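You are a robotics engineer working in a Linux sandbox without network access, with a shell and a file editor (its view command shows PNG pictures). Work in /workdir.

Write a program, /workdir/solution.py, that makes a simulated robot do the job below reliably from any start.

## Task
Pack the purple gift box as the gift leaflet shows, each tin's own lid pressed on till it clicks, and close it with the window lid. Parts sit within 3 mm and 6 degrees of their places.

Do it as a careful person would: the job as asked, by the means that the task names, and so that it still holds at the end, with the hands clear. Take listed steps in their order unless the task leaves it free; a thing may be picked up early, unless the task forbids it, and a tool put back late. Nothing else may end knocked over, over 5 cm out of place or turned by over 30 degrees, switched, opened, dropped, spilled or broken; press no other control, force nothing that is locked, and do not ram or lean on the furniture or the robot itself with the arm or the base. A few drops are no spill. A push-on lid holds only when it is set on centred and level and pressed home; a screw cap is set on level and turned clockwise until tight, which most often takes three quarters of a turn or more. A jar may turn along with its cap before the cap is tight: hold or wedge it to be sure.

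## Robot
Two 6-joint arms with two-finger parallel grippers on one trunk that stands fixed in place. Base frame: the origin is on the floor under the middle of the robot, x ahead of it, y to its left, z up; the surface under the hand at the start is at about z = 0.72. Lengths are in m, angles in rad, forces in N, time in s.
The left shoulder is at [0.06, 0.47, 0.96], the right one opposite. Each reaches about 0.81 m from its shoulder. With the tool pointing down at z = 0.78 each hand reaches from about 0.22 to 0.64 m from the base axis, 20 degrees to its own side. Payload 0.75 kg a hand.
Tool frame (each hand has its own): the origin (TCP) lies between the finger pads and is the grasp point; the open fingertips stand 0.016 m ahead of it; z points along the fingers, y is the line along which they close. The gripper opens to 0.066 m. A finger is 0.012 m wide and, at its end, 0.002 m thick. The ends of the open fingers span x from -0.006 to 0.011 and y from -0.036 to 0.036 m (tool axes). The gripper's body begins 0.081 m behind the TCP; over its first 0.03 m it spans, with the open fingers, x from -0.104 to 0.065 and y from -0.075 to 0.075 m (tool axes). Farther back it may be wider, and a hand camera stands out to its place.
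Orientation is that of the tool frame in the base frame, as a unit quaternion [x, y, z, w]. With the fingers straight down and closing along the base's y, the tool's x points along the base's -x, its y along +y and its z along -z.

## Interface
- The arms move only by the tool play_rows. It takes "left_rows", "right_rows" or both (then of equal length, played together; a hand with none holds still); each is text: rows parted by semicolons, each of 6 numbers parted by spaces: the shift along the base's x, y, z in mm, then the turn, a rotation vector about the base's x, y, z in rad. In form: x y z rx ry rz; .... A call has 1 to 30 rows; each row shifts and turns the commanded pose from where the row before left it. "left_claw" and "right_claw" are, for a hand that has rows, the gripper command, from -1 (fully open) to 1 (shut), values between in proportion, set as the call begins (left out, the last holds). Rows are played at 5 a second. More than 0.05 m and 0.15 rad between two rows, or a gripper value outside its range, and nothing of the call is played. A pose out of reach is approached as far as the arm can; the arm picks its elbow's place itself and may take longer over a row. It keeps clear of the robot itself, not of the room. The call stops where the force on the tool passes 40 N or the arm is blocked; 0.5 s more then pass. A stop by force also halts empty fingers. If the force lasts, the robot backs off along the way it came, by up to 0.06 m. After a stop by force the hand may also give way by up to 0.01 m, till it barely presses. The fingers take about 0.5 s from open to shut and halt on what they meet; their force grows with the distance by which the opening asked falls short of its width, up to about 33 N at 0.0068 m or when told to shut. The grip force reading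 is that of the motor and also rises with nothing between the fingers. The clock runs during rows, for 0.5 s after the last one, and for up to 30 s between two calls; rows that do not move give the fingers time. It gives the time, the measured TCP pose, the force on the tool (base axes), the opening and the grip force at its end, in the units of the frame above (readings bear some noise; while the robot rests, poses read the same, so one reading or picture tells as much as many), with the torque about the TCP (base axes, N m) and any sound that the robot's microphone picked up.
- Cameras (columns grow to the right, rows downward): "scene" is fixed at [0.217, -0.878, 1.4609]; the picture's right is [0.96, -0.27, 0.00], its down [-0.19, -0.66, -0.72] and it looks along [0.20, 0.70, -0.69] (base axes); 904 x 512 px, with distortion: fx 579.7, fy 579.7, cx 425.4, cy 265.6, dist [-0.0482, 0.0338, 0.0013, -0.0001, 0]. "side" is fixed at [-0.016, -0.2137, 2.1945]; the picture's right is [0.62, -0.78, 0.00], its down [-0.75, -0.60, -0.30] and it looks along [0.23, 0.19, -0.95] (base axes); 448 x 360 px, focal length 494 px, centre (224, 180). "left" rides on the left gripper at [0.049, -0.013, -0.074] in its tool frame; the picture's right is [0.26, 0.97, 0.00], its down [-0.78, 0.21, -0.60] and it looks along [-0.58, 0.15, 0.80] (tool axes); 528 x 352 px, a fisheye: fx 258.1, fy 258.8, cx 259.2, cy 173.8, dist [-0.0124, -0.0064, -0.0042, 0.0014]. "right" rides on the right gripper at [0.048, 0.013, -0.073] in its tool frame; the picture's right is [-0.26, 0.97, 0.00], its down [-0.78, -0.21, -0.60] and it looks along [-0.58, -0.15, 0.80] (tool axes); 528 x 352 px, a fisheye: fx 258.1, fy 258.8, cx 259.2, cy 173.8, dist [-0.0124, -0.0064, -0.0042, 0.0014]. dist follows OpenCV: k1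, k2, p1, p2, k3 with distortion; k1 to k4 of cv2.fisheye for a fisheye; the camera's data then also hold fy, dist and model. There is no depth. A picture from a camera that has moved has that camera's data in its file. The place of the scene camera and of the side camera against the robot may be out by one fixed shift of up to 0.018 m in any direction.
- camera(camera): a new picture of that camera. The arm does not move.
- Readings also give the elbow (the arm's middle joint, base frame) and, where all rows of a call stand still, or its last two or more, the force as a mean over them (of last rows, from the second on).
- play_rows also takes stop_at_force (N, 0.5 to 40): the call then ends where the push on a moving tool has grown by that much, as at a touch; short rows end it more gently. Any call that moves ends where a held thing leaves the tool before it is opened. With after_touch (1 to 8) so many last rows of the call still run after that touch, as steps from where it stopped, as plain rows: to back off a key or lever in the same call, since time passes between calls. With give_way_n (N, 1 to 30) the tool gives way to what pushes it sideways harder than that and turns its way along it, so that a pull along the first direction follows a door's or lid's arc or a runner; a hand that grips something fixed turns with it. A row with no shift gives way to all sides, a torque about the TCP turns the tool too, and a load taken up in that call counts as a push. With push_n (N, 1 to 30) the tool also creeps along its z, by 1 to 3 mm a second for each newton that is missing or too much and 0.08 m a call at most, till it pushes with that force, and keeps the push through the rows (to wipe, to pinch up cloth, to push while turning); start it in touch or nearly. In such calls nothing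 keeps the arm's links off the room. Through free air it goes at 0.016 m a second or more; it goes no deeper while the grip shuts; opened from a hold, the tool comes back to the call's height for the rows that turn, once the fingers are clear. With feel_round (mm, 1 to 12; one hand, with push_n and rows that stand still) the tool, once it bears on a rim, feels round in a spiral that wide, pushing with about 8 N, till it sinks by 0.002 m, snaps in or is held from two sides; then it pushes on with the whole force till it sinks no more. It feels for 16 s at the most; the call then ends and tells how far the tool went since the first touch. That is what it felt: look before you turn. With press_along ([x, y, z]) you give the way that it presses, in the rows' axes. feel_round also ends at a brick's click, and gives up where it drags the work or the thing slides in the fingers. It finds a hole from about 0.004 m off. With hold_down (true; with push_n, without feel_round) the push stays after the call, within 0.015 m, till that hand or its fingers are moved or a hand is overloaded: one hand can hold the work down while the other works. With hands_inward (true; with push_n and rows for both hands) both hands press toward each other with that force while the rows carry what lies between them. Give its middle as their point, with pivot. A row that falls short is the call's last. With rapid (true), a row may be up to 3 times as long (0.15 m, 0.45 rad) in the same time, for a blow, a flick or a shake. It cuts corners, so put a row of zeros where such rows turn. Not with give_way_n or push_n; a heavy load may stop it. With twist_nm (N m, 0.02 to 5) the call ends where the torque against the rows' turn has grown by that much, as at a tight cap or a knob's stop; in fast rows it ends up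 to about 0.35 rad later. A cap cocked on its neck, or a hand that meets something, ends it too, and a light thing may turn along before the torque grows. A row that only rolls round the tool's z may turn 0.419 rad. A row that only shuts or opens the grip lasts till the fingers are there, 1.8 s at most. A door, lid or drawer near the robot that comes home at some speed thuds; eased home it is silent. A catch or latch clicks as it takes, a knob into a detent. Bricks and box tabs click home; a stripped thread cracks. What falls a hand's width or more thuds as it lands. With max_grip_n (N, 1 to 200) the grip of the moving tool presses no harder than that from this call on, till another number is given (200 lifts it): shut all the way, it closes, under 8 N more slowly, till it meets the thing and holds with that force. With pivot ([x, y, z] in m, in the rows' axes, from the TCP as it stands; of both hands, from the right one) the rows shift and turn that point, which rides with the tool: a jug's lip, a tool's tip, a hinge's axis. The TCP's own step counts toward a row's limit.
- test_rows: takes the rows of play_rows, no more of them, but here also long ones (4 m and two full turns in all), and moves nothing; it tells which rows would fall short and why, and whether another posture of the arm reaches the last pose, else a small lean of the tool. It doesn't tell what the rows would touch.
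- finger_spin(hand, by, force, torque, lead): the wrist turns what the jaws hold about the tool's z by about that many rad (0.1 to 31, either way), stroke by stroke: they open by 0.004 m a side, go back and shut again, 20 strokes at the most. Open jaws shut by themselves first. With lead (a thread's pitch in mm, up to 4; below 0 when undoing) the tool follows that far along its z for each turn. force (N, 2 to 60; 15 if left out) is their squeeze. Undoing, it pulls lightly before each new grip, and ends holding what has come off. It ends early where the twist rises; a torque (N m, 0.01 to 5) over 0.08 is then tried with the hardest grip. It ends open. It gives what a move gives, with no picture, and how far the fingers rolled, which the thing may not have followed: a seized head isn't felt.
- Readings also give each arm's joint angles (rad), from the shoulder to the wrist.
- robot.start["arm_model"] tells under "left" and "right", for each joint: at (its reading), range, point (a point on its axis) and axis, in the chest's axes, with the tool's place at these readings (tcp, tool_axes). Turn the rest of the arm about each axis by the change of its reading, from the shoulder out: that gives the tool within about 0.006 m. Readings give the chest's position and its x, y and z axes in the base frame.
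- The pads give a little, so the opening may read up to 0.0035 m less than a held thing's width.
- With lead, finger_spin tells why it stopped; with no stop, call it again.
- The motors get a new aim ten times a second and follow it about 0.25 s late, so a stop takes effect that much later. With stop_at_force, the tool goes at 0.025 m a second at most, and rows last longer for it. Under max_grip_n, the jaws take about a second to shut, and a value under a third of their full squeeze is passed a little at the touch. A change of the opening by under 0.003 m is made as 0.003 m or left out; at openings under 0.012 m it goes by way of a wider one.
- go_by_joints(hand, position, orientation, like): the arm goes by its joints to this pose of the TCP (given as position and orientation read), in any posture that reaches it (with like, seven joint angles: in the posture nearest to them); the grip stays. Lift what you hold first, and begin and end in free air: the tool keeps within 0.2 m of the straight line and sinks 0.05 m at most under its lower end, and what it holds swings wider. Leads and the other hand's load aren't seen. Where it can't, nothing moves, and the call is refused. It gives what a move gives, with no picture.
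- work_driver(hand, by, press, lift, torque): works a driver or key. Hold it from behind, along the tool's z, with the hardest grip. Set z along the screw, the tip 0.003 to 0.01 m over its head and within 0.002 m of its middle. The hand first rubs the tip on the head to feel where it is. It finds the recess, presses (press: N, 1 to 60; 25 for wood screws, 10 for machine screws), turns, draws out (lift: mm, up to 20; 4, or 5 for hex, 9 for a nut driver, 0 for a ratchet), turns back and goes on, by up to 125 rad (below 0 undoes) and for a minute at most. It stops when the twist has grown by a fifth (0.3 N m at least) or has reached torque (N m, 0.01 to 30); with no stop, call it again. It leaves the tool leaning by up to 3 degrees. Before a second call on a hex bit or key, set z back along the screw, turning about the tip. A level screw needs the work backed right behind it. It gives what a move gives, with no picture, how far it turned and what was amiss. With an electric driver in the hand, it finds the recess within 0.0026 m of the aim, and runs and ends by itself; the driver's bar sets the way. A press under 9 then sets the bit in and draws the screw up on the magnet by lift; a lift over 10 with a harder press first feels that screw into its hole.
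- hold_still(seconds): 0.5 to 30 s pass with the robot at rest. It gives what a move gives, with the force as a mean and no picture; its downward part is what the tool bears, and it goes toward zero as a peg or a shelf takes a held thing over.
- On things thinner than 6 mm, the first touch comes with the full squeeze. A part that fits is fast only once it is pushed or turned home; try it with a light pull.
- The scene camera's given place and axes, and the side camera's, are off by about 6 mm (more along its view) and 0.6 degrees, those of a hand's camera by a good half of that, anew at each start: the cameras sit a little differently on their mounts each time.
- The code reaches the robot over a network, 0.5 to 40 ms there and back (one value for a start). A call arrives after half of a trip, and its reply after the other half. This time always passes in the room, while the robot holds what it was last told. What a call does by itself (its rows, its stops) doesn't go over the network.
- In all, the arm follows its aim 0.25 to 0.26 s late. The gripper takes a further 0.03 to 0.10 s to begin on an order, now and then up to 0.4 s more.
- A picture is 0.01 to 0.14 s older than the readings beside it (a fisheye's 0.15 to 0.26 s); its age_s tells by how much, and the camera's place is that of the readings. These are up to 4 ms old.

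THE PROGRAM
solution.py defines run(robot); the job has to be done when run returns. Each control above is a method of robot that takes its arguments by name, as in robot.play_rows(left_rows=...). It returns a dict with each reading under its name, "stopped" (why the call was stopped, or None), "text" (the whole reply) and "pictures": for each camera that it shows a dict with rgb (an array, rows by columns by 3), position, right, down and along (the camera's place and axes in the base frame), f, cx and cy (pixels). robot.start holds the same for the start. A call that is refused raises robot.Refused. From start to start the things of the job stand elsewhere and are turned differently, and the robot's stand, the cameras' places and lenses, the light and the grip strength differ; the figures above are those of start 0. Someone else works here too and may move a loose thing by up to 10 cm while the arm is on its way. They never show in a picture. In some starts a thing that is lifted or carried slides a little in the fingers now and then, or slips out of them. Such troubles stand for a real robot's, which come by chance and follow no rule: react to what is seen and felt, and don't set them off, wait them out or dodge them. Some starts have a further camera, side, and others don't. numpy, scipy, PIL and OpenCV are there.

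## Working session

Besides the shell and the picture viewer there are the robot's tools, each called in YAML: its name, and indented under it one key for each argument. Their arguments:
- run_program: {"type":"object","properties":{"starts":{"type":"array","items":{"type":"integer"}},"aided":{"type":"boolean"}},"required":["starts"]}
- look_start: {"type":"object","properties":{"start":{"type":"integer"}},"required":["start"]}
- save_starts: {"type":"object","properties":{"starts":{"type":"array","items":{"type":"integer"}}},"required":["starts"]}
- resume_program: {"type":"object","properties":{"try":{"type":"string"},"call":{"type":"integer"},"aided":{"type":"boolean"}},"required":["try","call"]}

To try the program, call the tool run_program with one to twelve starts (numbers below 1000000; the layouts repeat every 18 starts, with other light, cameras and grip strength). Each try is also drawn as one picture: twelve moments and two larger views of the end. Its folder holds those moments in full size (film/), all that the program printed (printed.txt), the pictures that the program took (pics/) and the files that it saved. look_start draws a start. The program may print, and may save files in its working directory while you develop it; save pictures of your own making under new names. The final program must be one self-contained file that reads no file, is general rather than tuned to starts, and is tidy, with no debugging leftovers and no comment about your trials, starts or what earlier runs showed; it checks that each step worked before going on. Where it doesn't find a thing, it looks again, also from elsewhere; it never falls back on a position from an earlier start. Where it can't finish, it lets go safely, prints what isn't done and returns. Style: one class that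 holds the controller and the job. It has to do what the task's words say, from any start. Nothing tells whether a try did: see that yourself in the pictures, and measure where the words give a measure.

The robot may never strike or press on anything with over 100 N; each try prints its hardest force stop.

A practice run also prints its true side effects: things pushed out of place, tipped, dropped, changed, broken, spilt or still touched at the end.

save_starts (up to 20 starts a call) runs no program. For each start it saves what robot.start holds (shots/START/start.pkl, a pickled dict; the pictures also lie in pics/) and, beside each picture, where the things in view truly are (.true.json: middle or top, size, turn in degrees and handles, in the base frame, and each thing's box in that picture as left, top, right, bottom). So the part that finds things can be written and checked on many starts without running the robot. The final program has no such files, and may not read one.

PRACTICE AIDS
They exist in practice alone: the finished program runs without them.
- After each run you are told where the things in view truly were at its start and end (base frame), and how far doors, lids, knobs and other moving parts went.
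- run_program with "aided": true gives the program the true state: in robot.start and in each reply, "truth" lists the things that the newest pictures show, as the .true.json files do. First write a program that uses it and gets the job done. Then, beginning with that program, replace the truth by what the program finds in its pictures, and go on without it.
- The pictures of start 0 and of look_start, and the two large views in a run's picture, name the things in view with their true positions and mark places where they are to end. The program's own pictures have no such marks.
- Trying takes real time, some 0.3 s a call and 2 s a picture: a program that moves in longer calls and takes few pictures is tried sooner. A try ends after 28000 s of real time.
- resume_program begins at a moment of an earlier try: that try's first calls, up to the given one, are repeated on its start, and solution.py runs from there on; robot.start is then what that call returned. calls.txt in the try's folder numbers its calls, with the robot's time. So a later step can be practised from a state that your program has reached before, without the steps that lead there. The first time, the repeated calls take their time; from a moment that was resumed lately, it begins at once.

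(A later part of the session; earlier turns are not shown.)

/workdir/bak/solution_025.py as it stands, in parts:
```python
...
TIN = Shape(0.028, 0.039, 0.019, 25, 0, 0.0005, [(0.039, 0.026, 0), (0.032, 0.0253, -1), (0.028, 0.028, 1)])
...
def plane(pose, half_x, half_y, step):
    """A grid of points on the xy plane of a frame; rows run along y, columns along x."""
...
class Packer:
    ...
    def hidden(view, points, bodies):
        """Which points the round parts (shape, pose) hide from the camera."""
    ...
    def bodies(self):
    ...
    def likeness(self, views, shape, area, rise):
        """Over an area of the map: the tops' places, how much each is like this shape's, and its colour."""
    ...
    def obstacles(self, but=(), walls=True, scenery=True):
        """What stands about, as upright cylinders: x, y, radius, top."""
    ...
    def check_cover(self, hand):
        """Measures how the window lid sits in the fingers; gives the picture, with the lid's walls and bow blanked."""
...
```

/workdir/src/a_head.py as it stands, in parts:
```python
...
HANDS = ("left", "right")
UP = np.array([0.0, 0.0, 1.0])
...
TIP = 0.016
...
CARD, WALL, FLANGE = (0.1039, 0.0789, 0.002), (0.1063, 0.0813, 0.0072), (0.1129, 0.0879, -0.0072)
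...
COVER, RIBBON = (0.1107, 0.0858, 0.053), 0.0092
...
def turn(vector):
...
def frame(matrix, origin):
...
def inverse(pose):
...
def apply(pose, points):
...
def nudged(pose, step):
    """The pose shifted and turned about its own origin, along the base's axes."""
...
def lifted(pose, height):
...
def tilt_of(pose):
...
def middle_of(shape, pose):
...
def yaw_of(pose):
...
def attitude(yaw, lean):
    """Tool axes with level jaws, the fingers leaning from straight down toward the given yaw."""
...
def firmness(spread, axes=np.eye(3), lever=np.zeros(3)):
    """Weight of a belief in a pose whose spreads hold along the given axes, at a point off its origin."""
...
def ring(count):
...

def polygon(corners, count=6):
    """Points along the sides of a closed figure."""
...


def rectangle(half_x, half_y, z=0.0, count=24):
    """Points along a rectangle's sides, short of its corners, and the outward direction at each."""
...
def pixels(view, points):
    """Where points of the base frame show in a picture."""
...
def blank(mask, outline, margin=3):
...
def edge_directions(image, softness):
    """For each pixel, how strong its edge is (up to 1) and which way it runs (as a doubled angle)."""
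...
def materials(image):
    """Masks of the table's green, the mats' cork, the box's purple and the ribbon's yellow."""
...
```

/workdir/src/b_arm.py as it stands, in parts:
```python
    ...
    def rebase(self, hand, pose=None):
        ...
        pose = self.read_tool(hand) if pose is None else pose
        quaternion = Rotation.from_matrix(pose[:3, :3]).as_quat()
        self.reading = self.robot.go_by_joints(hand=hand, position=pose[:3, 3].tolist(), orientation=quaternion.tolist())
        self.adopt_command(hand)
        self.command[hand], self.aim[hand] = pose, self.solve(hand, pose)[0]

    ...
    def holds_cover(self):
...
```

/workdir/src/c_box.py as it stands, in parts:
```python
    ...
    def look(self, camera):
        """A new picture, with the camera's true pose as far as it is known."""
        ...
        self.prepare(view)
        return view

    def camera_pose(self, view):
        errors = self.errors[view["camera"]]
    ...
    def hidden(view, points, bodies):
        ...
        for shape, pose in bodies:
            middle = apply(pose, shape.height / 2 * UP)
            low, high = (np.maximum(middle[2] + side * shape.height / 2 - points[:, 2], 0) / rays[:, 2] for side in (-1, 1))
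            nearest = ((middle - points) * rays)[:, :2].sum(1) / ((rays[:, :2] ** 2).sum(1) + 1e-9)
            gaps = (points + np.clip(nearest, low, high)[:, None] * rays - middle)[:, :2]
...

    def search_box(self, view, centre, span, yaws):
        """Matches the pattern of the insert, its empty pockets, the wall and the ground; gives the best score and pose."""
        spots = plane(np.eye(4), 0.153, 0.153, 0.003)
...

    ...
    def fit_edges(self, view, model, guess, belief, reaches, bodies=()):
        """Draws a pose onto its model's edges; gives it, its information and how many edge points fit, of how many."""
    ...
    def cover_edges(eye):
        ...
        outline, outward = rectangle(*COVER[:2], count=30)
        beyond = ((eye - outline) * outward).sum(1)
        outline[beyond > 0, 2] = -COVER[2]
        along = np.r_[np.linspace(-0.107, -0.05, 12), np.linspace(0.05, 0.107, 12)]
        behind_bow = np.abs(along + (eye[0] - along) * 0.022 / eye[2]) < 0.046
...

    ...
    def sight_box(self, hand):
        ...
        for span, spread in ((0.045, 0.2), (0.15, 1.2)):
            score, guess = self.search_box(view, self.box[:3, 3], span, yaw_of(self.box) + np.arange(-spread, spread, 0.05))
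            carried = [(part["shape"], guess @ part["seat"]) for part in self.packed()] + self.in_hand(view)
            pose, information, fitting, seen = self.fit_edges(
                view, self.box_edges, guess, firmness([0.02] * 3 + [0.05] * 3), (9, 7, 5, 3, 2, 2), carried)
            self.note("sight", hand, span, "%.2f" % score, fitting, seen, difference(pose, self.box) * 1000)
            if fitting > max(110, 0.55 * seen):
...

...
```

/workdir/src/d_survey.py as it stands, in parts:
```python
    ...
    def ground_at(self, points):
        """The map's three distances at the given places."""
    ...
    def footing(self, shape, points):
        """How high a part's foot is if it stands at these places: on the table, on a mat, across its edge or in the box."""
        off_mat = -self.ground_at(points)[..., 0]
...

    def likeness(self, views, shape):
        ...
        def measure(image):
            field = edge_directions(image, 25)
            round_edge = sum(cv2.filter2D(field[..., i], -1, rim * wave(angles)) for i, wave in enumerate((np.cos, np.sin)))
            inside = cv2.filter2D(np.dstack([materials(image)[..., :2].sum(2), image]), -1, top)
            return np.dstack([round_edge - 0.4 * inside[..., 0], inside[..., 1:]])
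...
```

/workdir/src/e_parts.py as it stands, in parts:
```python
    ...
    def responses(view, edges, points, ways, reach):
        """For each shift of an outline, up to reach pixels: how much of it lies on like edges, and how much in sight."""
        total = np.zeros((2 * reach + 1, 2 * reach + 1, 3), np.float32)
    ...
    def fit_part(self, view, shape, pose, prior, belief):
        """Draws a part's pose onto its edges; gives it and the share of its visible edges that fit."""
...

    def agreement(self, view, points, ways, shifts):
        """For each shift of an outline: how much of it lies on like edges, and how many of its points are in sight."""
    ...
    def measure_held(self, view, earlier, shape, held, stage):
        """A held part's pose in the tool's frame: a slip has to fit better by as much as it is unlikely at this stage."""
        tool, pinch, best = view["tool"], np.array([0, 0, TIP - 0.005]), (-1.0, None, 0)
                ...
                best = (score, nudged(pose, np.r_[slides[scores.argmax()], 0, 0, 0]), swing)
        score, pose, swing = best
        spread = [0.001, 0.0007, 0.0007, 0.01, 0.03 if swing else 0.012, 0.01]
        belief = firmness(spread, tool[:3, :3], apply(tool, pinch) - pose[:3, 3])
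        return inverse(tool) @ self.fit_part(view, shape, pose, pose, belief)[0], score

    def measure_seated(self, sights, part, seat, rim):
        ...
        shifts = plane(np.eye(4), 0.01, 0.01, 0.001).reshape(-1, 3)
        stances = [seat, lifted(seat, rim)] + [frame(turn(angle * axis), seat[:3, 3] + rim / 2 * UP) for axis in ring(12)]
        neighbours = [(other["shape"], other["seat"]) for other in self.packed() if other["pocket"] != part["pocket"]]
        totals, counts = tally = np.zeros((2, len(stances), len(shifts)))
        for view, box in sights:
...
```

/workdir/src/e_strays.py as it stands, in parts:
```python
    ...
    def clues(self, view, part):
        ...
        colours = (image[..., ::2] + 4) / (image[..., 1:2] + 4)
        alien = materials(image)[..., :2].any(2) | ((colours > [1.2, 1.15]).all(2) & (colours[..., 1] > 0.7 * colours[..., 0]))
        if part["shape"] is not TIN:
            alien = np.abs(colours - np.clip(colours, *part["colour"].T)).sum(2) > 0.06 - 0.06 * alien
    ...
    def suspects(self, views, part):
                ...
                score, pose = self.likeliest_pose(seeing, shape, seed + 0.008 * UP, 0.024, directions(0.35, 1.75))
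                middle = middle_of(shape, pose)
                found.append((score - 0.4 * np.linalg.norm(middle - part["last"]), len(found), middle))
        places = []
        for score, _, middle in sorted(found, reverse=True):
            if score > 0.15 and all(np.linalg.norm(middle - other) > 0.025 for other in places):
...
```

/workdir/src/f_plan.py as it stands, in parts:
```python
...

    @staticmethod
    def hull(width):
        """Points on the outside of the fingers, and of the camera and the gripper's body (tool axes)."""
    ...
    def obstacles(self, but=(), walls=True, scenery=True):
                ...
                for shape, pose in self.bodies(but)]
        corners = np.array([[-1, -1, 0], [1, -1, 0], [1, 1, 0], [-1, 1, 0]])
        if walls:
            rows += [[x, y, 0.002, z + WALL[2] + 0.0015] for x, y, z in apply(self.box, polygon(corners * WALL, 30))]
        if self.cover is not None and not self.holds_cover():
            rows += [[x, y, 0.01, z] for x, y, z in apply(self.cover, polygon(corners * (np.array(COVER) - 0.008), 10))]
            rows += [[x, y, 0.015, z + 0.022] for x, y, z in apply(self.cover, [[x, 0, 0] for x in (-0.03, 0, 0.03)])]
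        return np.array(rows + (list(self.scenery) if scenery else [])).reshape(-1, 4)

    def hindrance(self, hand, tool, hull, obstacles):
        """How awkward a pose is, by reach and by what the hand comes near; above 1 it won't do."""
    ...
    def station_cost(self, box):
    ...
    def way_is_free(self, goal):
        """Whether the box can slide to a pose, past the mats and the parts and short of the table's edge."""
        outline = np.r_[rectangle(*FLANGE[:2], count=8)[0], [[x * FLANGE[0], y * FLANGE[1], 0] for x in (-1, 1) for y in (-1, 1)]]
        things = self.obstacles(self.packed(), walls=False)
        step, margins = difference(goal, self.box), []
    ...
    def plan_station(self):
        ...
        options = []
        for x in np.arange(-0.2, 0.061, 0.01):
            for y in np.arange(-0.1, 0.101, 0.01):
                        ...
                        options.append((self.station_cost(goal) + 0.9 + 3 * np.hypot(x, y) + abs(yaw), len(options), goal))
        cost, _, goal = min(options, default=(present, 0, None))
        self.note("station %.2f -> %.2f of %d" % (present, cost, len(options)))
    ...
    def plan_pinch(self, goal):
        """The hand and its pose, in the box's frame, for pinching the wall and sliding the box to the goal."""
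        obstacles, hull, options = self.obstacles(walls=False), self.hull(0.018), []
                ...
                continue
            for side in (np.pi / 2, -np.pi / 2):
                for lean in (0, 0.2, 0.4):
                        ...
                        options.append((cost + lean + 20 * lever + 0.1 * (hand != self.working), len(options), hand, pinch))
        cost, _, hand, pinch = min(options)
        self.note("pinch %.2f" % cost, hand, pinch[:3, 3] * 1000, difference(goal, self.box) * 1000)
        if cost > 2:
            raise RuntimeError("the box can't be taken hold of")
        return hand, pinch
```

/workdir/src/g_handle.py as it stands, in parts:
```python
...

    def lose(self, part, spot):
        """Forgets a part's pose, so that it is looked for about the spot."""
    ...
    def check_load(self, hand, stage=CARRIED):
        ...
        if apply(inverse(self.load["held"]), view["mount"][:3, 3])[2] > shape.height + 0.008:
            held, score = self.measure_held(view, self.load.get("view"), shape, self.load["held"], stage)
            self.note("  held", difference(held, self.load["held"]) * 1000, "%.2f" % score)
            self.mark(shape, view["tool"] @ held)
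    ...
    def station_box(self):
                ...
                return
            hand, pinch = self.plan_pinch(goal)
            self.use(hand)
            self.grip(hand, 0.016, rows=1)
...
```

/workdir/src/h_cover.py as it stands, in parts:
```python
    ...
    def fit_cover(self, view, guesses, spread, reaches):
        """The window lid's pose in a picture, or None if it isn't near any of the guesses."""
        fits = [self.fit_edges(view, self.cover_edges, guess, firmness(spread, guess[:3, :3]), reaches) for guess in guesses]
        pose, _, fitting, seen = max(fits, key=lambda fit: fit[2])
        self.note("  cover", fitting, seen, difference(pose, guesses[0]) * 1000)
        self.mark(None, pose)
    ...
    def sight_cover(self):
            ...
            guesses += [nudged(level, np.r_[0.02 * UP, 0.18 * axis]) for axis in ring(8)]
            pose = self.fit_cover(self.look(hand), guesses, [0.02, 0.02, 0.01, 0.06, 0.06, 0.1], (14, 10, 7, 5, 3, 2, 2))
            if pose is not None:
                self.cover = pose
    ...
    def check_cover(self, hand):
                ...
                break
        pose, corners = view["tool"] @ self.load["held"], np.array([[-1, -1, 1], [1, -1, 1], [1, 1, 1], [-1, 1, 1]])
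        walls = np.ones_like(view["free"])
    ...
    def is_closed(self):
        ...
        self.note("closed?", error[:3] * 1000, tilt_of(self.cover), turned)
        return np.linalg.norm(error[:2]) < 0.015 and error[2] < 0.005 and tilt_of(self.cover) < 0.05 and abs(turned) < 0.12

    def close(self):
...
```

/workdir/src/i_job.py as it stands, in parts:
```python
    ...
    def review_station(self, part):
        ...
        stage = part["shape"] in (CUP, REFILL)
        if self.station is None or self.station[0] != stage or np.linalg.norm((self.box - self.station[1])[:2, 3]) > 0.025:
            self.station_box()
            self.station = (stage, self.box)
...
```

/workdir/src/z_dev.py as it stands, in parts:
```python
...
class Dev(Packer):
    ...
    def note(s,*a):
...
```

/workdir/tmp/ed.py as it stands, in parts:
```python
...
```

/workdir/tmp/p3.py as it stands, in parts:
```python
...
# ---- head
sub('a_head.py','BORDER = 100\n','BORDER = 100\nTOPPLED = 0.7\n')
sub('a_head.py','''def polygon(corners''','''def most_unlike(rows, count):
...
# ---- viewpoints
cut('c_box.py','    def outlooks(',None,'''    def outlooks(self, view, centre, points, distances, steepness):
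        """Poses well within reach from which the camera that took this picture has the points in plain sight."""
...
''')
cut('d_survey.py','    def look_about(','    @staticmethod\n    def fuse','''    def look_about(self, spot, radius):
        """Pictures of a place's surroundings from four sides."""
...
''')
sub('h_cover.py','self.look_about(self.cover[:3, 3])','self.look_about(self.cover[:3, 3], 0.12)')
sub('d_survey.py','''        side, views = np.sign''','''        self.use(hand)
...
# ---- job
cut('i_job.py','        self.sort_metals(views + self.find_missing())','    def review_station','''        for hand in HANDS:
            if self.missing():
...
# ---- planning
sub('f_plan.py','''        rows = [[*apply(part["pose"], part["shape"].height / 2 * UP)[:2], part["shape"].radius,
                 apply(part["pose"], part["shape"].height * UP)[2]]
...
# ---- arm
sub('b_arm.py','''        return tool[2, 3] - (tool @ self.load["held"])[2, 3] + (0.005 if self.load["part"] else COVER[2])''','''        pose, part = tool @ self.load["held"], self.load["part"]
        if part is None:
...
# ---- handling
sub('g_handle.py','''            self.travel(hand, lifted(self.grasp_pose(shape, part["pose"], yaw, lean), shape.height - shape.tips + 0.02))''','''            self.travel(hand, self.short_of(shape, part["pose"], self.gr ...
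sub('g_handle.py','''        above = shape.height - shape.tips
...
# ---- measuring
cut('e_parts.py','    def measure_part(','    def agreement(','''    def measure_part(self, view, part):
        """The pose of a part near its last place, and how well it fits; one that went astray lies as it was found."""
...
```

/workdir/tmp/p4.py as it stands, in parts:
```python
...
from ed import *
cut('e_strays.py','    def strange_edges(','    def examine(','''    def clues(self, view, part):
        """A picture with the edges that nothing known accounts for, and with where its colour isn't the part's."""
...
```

```bash
cd /workdir/tmp && cat > t1.py <<'E'
from ed import *
sub('b_arm.py','''        quaternion = Rotation.from_matrix(pose[:3, :3]).as_quat()
        self.reading = self.robot.go_by_joints(hand=hand, position=pose[:3, 3].tolist(), orientation=quaternion.tolist())
''','''        quaternion = Rotation.from_matrix(pose[:3, :3]).as_quat().tolist()
        self.reading = self.robot.go_by_joints(hand=hand, position=pose[:3, 3].tolist(), orientation=quaternion)
''')
sub('c_box.py','''            middle = apply(pose, shape.height / 2 * UP)
            low, high = (np.maximum(middle[2] + side * shape.height / 2 - points[:, 2], 0) / rays[:, 2] for side in (-1, 1))
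''','''            middle = middle_of(shape, pose)
            ends = middle[2] + shape.height * np.array([[-0.5], [0.5]])
            low, high = np.maximum(ends - points[:, 2], 0) / rays[:, 2]
''')
sub('c_box.py','"""Matches the pattern of the insert, its empty pockets, the wall and the ground; gives the best score and pose."""',
 '"""Matches the pattern of insert, empty pockets, wall and ground; gives the best score and pose."""')
sub('c_box.py','''            score, guess = self.search_box(view, self.box[:3, 3], span, yaw_of(self.box) + np.arange(-spread, spread, 0.05))
''','''            yaws = yaw_of(self.box) + np.arange(-spread, spread, 0.05)
            guess = self.search_box(view, self.box[:3, 3], span, yaws)[1]
''')
sub('c_box.py','''self.note("sight", hand, span, "%.2f" % score, fitting''','''self.note("sight", hand, span, fitting''')
sub('c_box.py','''        beyond = ((eye - outline) * outward).sum(1)
        outline[beyond > 0, 2] = -COVER[2]
''','''        outline[((eye - outline) * outward).sum(1) > 0, 2] = -COVER[2]
''')
sub('d_survey.py','"""How high a part\'s foot is if it stands at these places: on the table, on a mat, across its edge or in the box."""',
 '"""How high a part\'s foot is at these places: on the table, on a mat, across its edge or in the box."""')
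sub('d_survey.py','''            field = edge_directions(image, 25)
            round_edge = sum(cv2.filter2D(field[..., i], -1, rim * wave(angles)) for i, wave in enumerate((np.cos, np.sin)))
''','''            cosine, sine = cv2.split(edge_directions(image, 25))
            round_edge = cv2.filter2D(cosine, -1, rim * np.cos(angles)) + cv2.filter2D(sine, -1, rim * np.sin(angles))
''')
sub('e_parts.py','"""For each shift of an outline, up to reach pixels: how much of it lies on like edges, and how much in sight."""',
 '"""For each shift of an outline, up to reach pixels: how much lies on like edges, and how much in sight."""')
sub('e_parts.py','"""A held part\'s pose in the tool\'s frame: a slip has to fit better by as much as it is unlikely at this stage."""',
 '"""A held part\'s pose in the tool\'s frame; the less likely a slip at this stage, the better it has to fit."""')
sub('e_parts.py','''        stances = [seat, lifted(seat, rim)] + [frame(turn(angle * axis), seat[:3, 3] + rim / 2 * UP) for axis in ring(12)]
''','''        stances = [seat, lifted(seat, rim)]
        stances += [frame(turn(angle * axis), seat[:3, 3] + rim / 2 * UP) for axis in ring(12)]
''')
sub('e_parts.py','''        score, pose, swing = best
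''','''        _, pose, swing = best
''')
sub('e_parts.py','''        return inverse(tool) @ self.fit_part(view, shape, pose, pose, belief)[0], score
''','''        return inverse(tool) @ self.fit_part(view, shape, pose, pose, belief)[0]
''')
sub('g_handle.py','held, score = self.measure_held(','held = self.measure_held(')
sub('g_handle.py','''self.load["held"]) * 1000, "%.2f" % score)''','''self.load["held"]) * 1000)''')
sub('e_strays.py','''        alien = materials(image)[..., :2].any(2) | ((colours > [1.2, 1.15]).all(2) & (colours[..., 1] > 0.7 * colours[..., 0]))
''','''        purple = (colours > [1.2, 1.15]).all(2) & (colours[..., 1] > 0.7 * colours[..., 0])
        alien = materials(image)[..., :2].any(2) | purple
''')
sub('f_plan.py','''        outline = np.r_[rectangle(*FLANGE[:2], count=8)[0], [[x * FLANGE[0], y * FLANGE[1], 0] for x in (-1, 1) for y in (-1, 1)]]
''','''        outline = np.r_[rectangle(*FLANGE[:2], count=8)[0], corners_of(*FLANGE[:2])]
''')
sub('f_plan.py','''        corners = np.array([[-1, -1, 0], [1, -1, 0], [1, 1, 0], [-1, 1, 0]])
        if walls:
            rows += [[x, y, 0.002, z + WALL[2] + 0.0015] for x, y, z in apply(self.box, polygon(corners * WALL, 30))]
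        if self.cover is not None and not self.holds_cover():
            rows += [[x, y, 0.01, z] for x, y, z in apply(self.cover, polygon(corners * (np.array(COVER) - 0.008), 10))]
''','''        if walls:
            rows += [[x, y, 0.002, z + 0.0015] for x, y, z in apply(self.box, polygon(corners_of(*WALL), 30))]
        if self.cover is not None and not self.holds_cover():
            outline = polygon(corners_of(COVER[0] - 0.008, COVER[1] - 0.008), 10)
            rows += [[x, y, 0.01, z] for x, y, z in apply(self.cover, outline)]
''')
sub('a_head.py','''def polygon(corners, count=6):''','''def corners_of(half_x, half_y, z=0.0):
    return np.array([[-1, -1, 1], [1, -1, 1], [1, 1, 1], [-1, 1, 1]]) * [half_x, half_y, z]


def polygon(corners, count=6):''')
cut('h_cover.py','''        pose, corners = view["tool"] @ self.load["held"], np.array(''','''        return view

    def take_cover''','''        pose, walls = view["tool"] @ self.load["held"], np.ones_like(view["free"])
        mouth = polygon(corners_of(COVER[0] - 0.004, COVER[1] - 0.004, 0.004 - COVER[2]), 20)
        blank(walls, pixels(view, apply(pose, mouth)), 1)
        view["free"] *= 1 - walls
        for ribbon in (corners_of(0.042, RIBBON, 0.02), corners_of(COVER[0], RIBBON)):
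            blank(view["free"], pixels(view, apply(pose, polygon(ribbon))))
''')
cut('f_plan.py','''        for x in np.arange(-0.2, 0.061, 0.01):''','''        cost, _, goal = min(options, default=(present''','''        for x, y, yaw in product(np.arange(-0.2, 0.061, 0.01), np.arange(-0.1, 0.101, 0.01),
                                 (0, -0.12, 0.12, -0.25, 0.25, -0.4, 0.4)):
            goal = nudged(self.box, np.array([x, y, 0, 0, 0, yaw]))
            off_mats = self.ground_at(apply(goal, rectangle(*WALL[:2], count=2)[0]))[:, 0].max() < 0
            if off_mats and self.way_is_free(goal):
                options.append((self.station_cost(goal) + 0.9 + 3 * np.hypot(x, y) + abs(yaw), len(options), goal))
''')
cut('f_plan.py','''            for side in (np.pi / 2, -np.pi / 2):''','''        cost, _, hand, pinch = min(options)''','''            lever = abs(np.cross(self.box[:3, :3] @ point, (goal - self.box)[:3, 3])[2])
            for side, lean, hand in product((np.pi / 2, -np.pi / 2), (0, 0.2, 0.4), HANDS):
                axes = attitude(np.arctan2(outward[1], outward[0]) + side, lean)
                pinch = frame(axes, point + 0.007 * np.sin(lean) * UP - TIP * axes[:, 2])
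                cost = max(self.hindrance(hand, self.box @ pinch, hull, obstacles),
                           self.hindrance(hand, goal @ pinch, hull, ahead))
                options.append((cost + lean + 20 * lever + 0.1 * (hand != self.working), len(options), hand, pinch))
''')
sub('h_cover.py','''        fits = [self.fit_edges(view, self.cover_edges, guess, firmness(spread, guess[:3, :3]), reaches) for guess in guesses]
''','''        fits = [self.fit_edges(view, self.cover_edges, guess, firmness(spread, guess[:3, :3]), reaches)
                for guess in guesses]
''')
sub('h_cover.py','''            pose = self.fit_cover(self.look(hand), guesses, [0.02, 0.02, 0.01, 0.06, 0.06, 0.1], (14, 10, 7, 5, 3, 2, 2))
''','''            spread = [0.02, 0.02, 0.01, 0.06, 0.06, 0.1]
            pose = self.fit_cover(self.look(hand), guesses, spread, (14, 10, 7, 5, 3, 2, 2))
''')
sub('h_cover.py','''        return np.linalg.norm(error[:2]) < 0.015 and error[2] < 0.005 and tilt_of(self.cover) < 0.05 and abs(turned) < 0.12
''','''        square = tilt_of(self.cover) < 0.05 and abs(turned) < 0.12
        return square and np.linalg.norm(error[:2]) < 0.015 and error[2] < 0.005
''')
sub('i_job.py','''        if self.station is None or self.station[0] != stage or np.linalg.norm((self.box - self.station[1])[:2, 3]) > 0.025:
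''','''        last_stage, last_pose = self.station or (None, self.box)
        if stage != last_stage or np.linalg.norm((self.box - last_pose)[:2, 3]) > 0.025:
''')
E
python3 t1.py && cd .. && sed -i 's/open(f).read().rstrip("\\n")/open(f).read().strip("\\n")/' final.py && python3 final.py && cat > tmp/lint.py <<'E'
import ast,re
t=open('/workdir/solution.py').read(); T=ast.parse(t)
for f in ast.walk(T):
    if isinstance(f,ast.FunctionDef):
        st={n.id for n in ast.walk(f) if isinstance(n,ast.Name) and isinstance(n.ctx,ast.Store)}|{a.arg for a in f.args.args}
        ld={n.id for n in ast.walk(f) if isinstance(n,ast.Name) and isinstance(n.ctx,ast.Load)}
        u=st-ld-{'_'}
        if u: print(f.name,u)
        if len(re.findall(r'\b%s\b'%f.name,t))<2: print('unused def',f.name)
for n in T.body:
    if isinstance(n,ast.Assign):
        for m in ast.walk(n.targets[0]):
            if isinstance(m,ast.Name) and len(re.findall(r'\b%s\b'%m.id,t))<2: print('unused',m.id)
import builtins
g={n.name for n in T.body if isinstance(n,(ast.FunctionDef,ast.ClassDef))}|{m.id for n in T.body if isinstance(n,ast.Assign) for m in ast.walk(n) if isinstance(m,ast.Name)}|{'np','cv2','Rotation','product','namedtuple'}|set(dir(builtins))
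for c in T.body:
    for f in (c.body if isinstance(c,ast.ClassDef) else [c]):
        if isinstance(f,ast.FunctionDef):
            st={n.id for n in ast.walk(f) if isinstance(n,ast.Name) and isinstance(n.ctx,ast.Store)}|{n.arg for n in ast.walk(f) if isinstance(n,ast.arg)}|{n.name for n in ast.walk(f) if isinstance(n,(ast.FunctionDef,ast.ExceptHandler))}
            u={n.id for n in ast.walk(f) if isinstance(n,ast.Name)}-st-g
            if u: print('undefined',f.name,u)
print([i+1 for i,l in enumerate(t.split('\n')) if len(l)>120], len(re.findall(r'\n\n\n    ',t)))
E
python3 tmp/lint.py
```

```text
2132 lines; 0 over 120
unused def __init__
agreement {'self'}
lose {'self'}
[] 0
```

```bash
cd /workdir/tmp && cat > t2.py <<'E'
from ed import *
sub('e_parts.py','''    def agreement(self, view, points, ways, shifts):''','''    @staticmethod
    def agreement(view, points, ways, shifts):''')
sub('g_handle.py','''    def lose(self, part, spot):''','''    @staticmethod
    def lose(part, spot):''')
sub('f_plan.py','''        if cost > 2:
            raise RuntimeError("the box can't be taken hold of")
        return hand, pinch
''','''        return cost, hand, pinch
''')
sub('f_plan.py','"""The hand and its pose, in the box\'s frame, for pinching','"""Cost, hand and its pose, in the box\'s frame, for pinching')
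sub('g_handle.py','''            hand, pinch = self.plan_pinch(goal)
''','''            cost, hand, pinch = self.plan_pinch(goal)
            if cost > 2:
                return
''')
E
python3 t2.py && cd .. && python3 final.py && python3 tmp/lint.py && cat tmp/e8.py | cut -c1-200 | head -40; cp -r src/* bak/src_027/; cp solution.py bak/solution_027.py
```

```text
2134 lines; 0 over 120
unused def __init__
[] 0
from off import *
import time
from e5 import RUNS
RUNS=RUNS+['019_start19','019_start22','020_start29','020_start34']
np.set_printoptions(precision=0)
def state(run):
    s,L=load(run)
    if run.startswith('02'):
        i=[k for k,p in enumerate(L['pics']) if all(a is not None for a,b in p['parts'])][0]; restore(s,L,i); return s
    S=pickle.load(open('surv_%s.pkl'%run,'rb')); s.ground,s.scenery,s.cover,s.box=S['ground'],S['scenery'],S['cover'],S['box']
    for p,P in zip(s.parts,S['poses']): p['pose']=P
    return s
if __name__=='__main__':
 for run in [r for r in RUNS[int(sys.argv[1])::2] if len(sys.argv)<3 or r[-2:] in sys.argv[2]]:
    s=state(run); out=[]; t0=time.time(); s.lines=[]; s.note=lambda *a:s.lines.append(a)
    def station():
        g=s.plan_station()
        if g is not None:
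            h,_=s.plan_pinch(g); out.append('[%s]'%((difference(g,s.box)*1000)[[0,1,5]])); s.move_box(g)
    for i,p in enumerate(s.parts):
        if i in(0,8): station()
        o=p['name'].split()[-1][0]+':'
        for leg in range(5):
            h,yaw,lean,spot=s.plan_part(p); o+='%s%.0f'%(h[0].upper(),lean*10)
            if spot is None: p['seat']=s.seat_for(p)[0]; s.move_box(s.box); break
            p['pose']=spot
        out.append(o+('!'+s.lines[-1][2] if float(s.lines[-1][2])>.7 else ''))
    print(int(run[-2:])%18,'%.0fs'%(time.time()-t0),' '.join(out))
```

```bash
cd /workdir/tmp && sed -i 's/h,_=s.plan_pinch/c,h,_=s.plan_pinch/' e8.py && timeout 400 python3 e8.py 0 "18 25 23" && cat > q12.py <<'E'
from off import *
import importlib.util
sp=importlib.util.spec_from_file_location('old','/workdir/bak/solution_025.py'); old=importlib.util.module_from_spec(sp); sp.loader.exec_module(old)
run=sorted(glob.glob('/workdir/runs/023_start*/log.pkl'))[0].split('/')[-2]
s,L=load(run); P=L['pics']
i=[k for k,p in enumerate(P) if p['tag'].startswith('check_cover')][3]
restore(s,L,i); s.load=dict(part=None,held=P[i]['load'][1]); s.look=lambda h:view(s,L,i)
a=s.check_cover('left'); s.load=dict(part=None,held=P[i]['load'][1]); b=old.Packer.check_cover(s,'left')
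print('cover mask diff',(a['free']!=b['free']).sum())
pts=apply(s.box,plane(np.eye(4),.1,.08,.003).reshape(-1,3))
print('hidden diff',(s.hidden(a,pts,s.bodies())!=old.Packer.hidden(a,pts,s.bodies())).sum())
s.load=None
print('obst diff',np.abs(s.obstacles()-old.Packer.obstacles(s)).max())
V=[view(s,L,k) for k,p in enumerate(P) if 'scan' in p['tag']][:24]
print('likeness diff',np.abs(s.likeness(V,TIN)[1]-old.Packer.likeness(s,V,TIN)[1]).max())
E
timeout 170 python3 q12.py
```

```text
0 4s [[-100.   10. -250.]] c:L0 c:L0 c:L2 c:L-3 r:L0 r:L0 r:L2 r:L3 m:R0 m:R0 m:R-2 t:R-2 t:R0 t:R-2 t:R0 l:R0 l:R0 l:R0
5 8s [[-150.  -10.    0.]] c:L0 c:L0 c:L0 c:L0 r:L0 r:L0 r:L0 r:L0 m:R3 m:R2 m:R7R0 t:R0 t:R4 t:R2 t:R0 l:R4L2 l:R2 l:R0
7 18s [[-130.  -30. -120.]] c:L0R2 c:R3 c:L0R2 c:L0R2 r:L0R2 r:L0R2 r:L0R2 r:L0R2 m:R2 m:R0 m:R6R0 t:R0 t:R0 t:R0 t:R3 l:R0 l:R4R0 l:R0
cover mask diff 0
hidden diff 0
obst diff 1.1102230246251565e-16Traceback (most recent call last):
  File "/workdir/tmp/q12.py", line 15, in <module>
    print('likeness diff',np.abs(s.likeness(V,TIN)[1]-old.Packer.likeness(s,V,TIN)[1]).max())
                                                      ~~~~~~~~~~~~~~~~~~~^^^^^^^^^
TypeError: Packer.likeness() missing 2 required positional arguments: 'area' and 'rise'
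```

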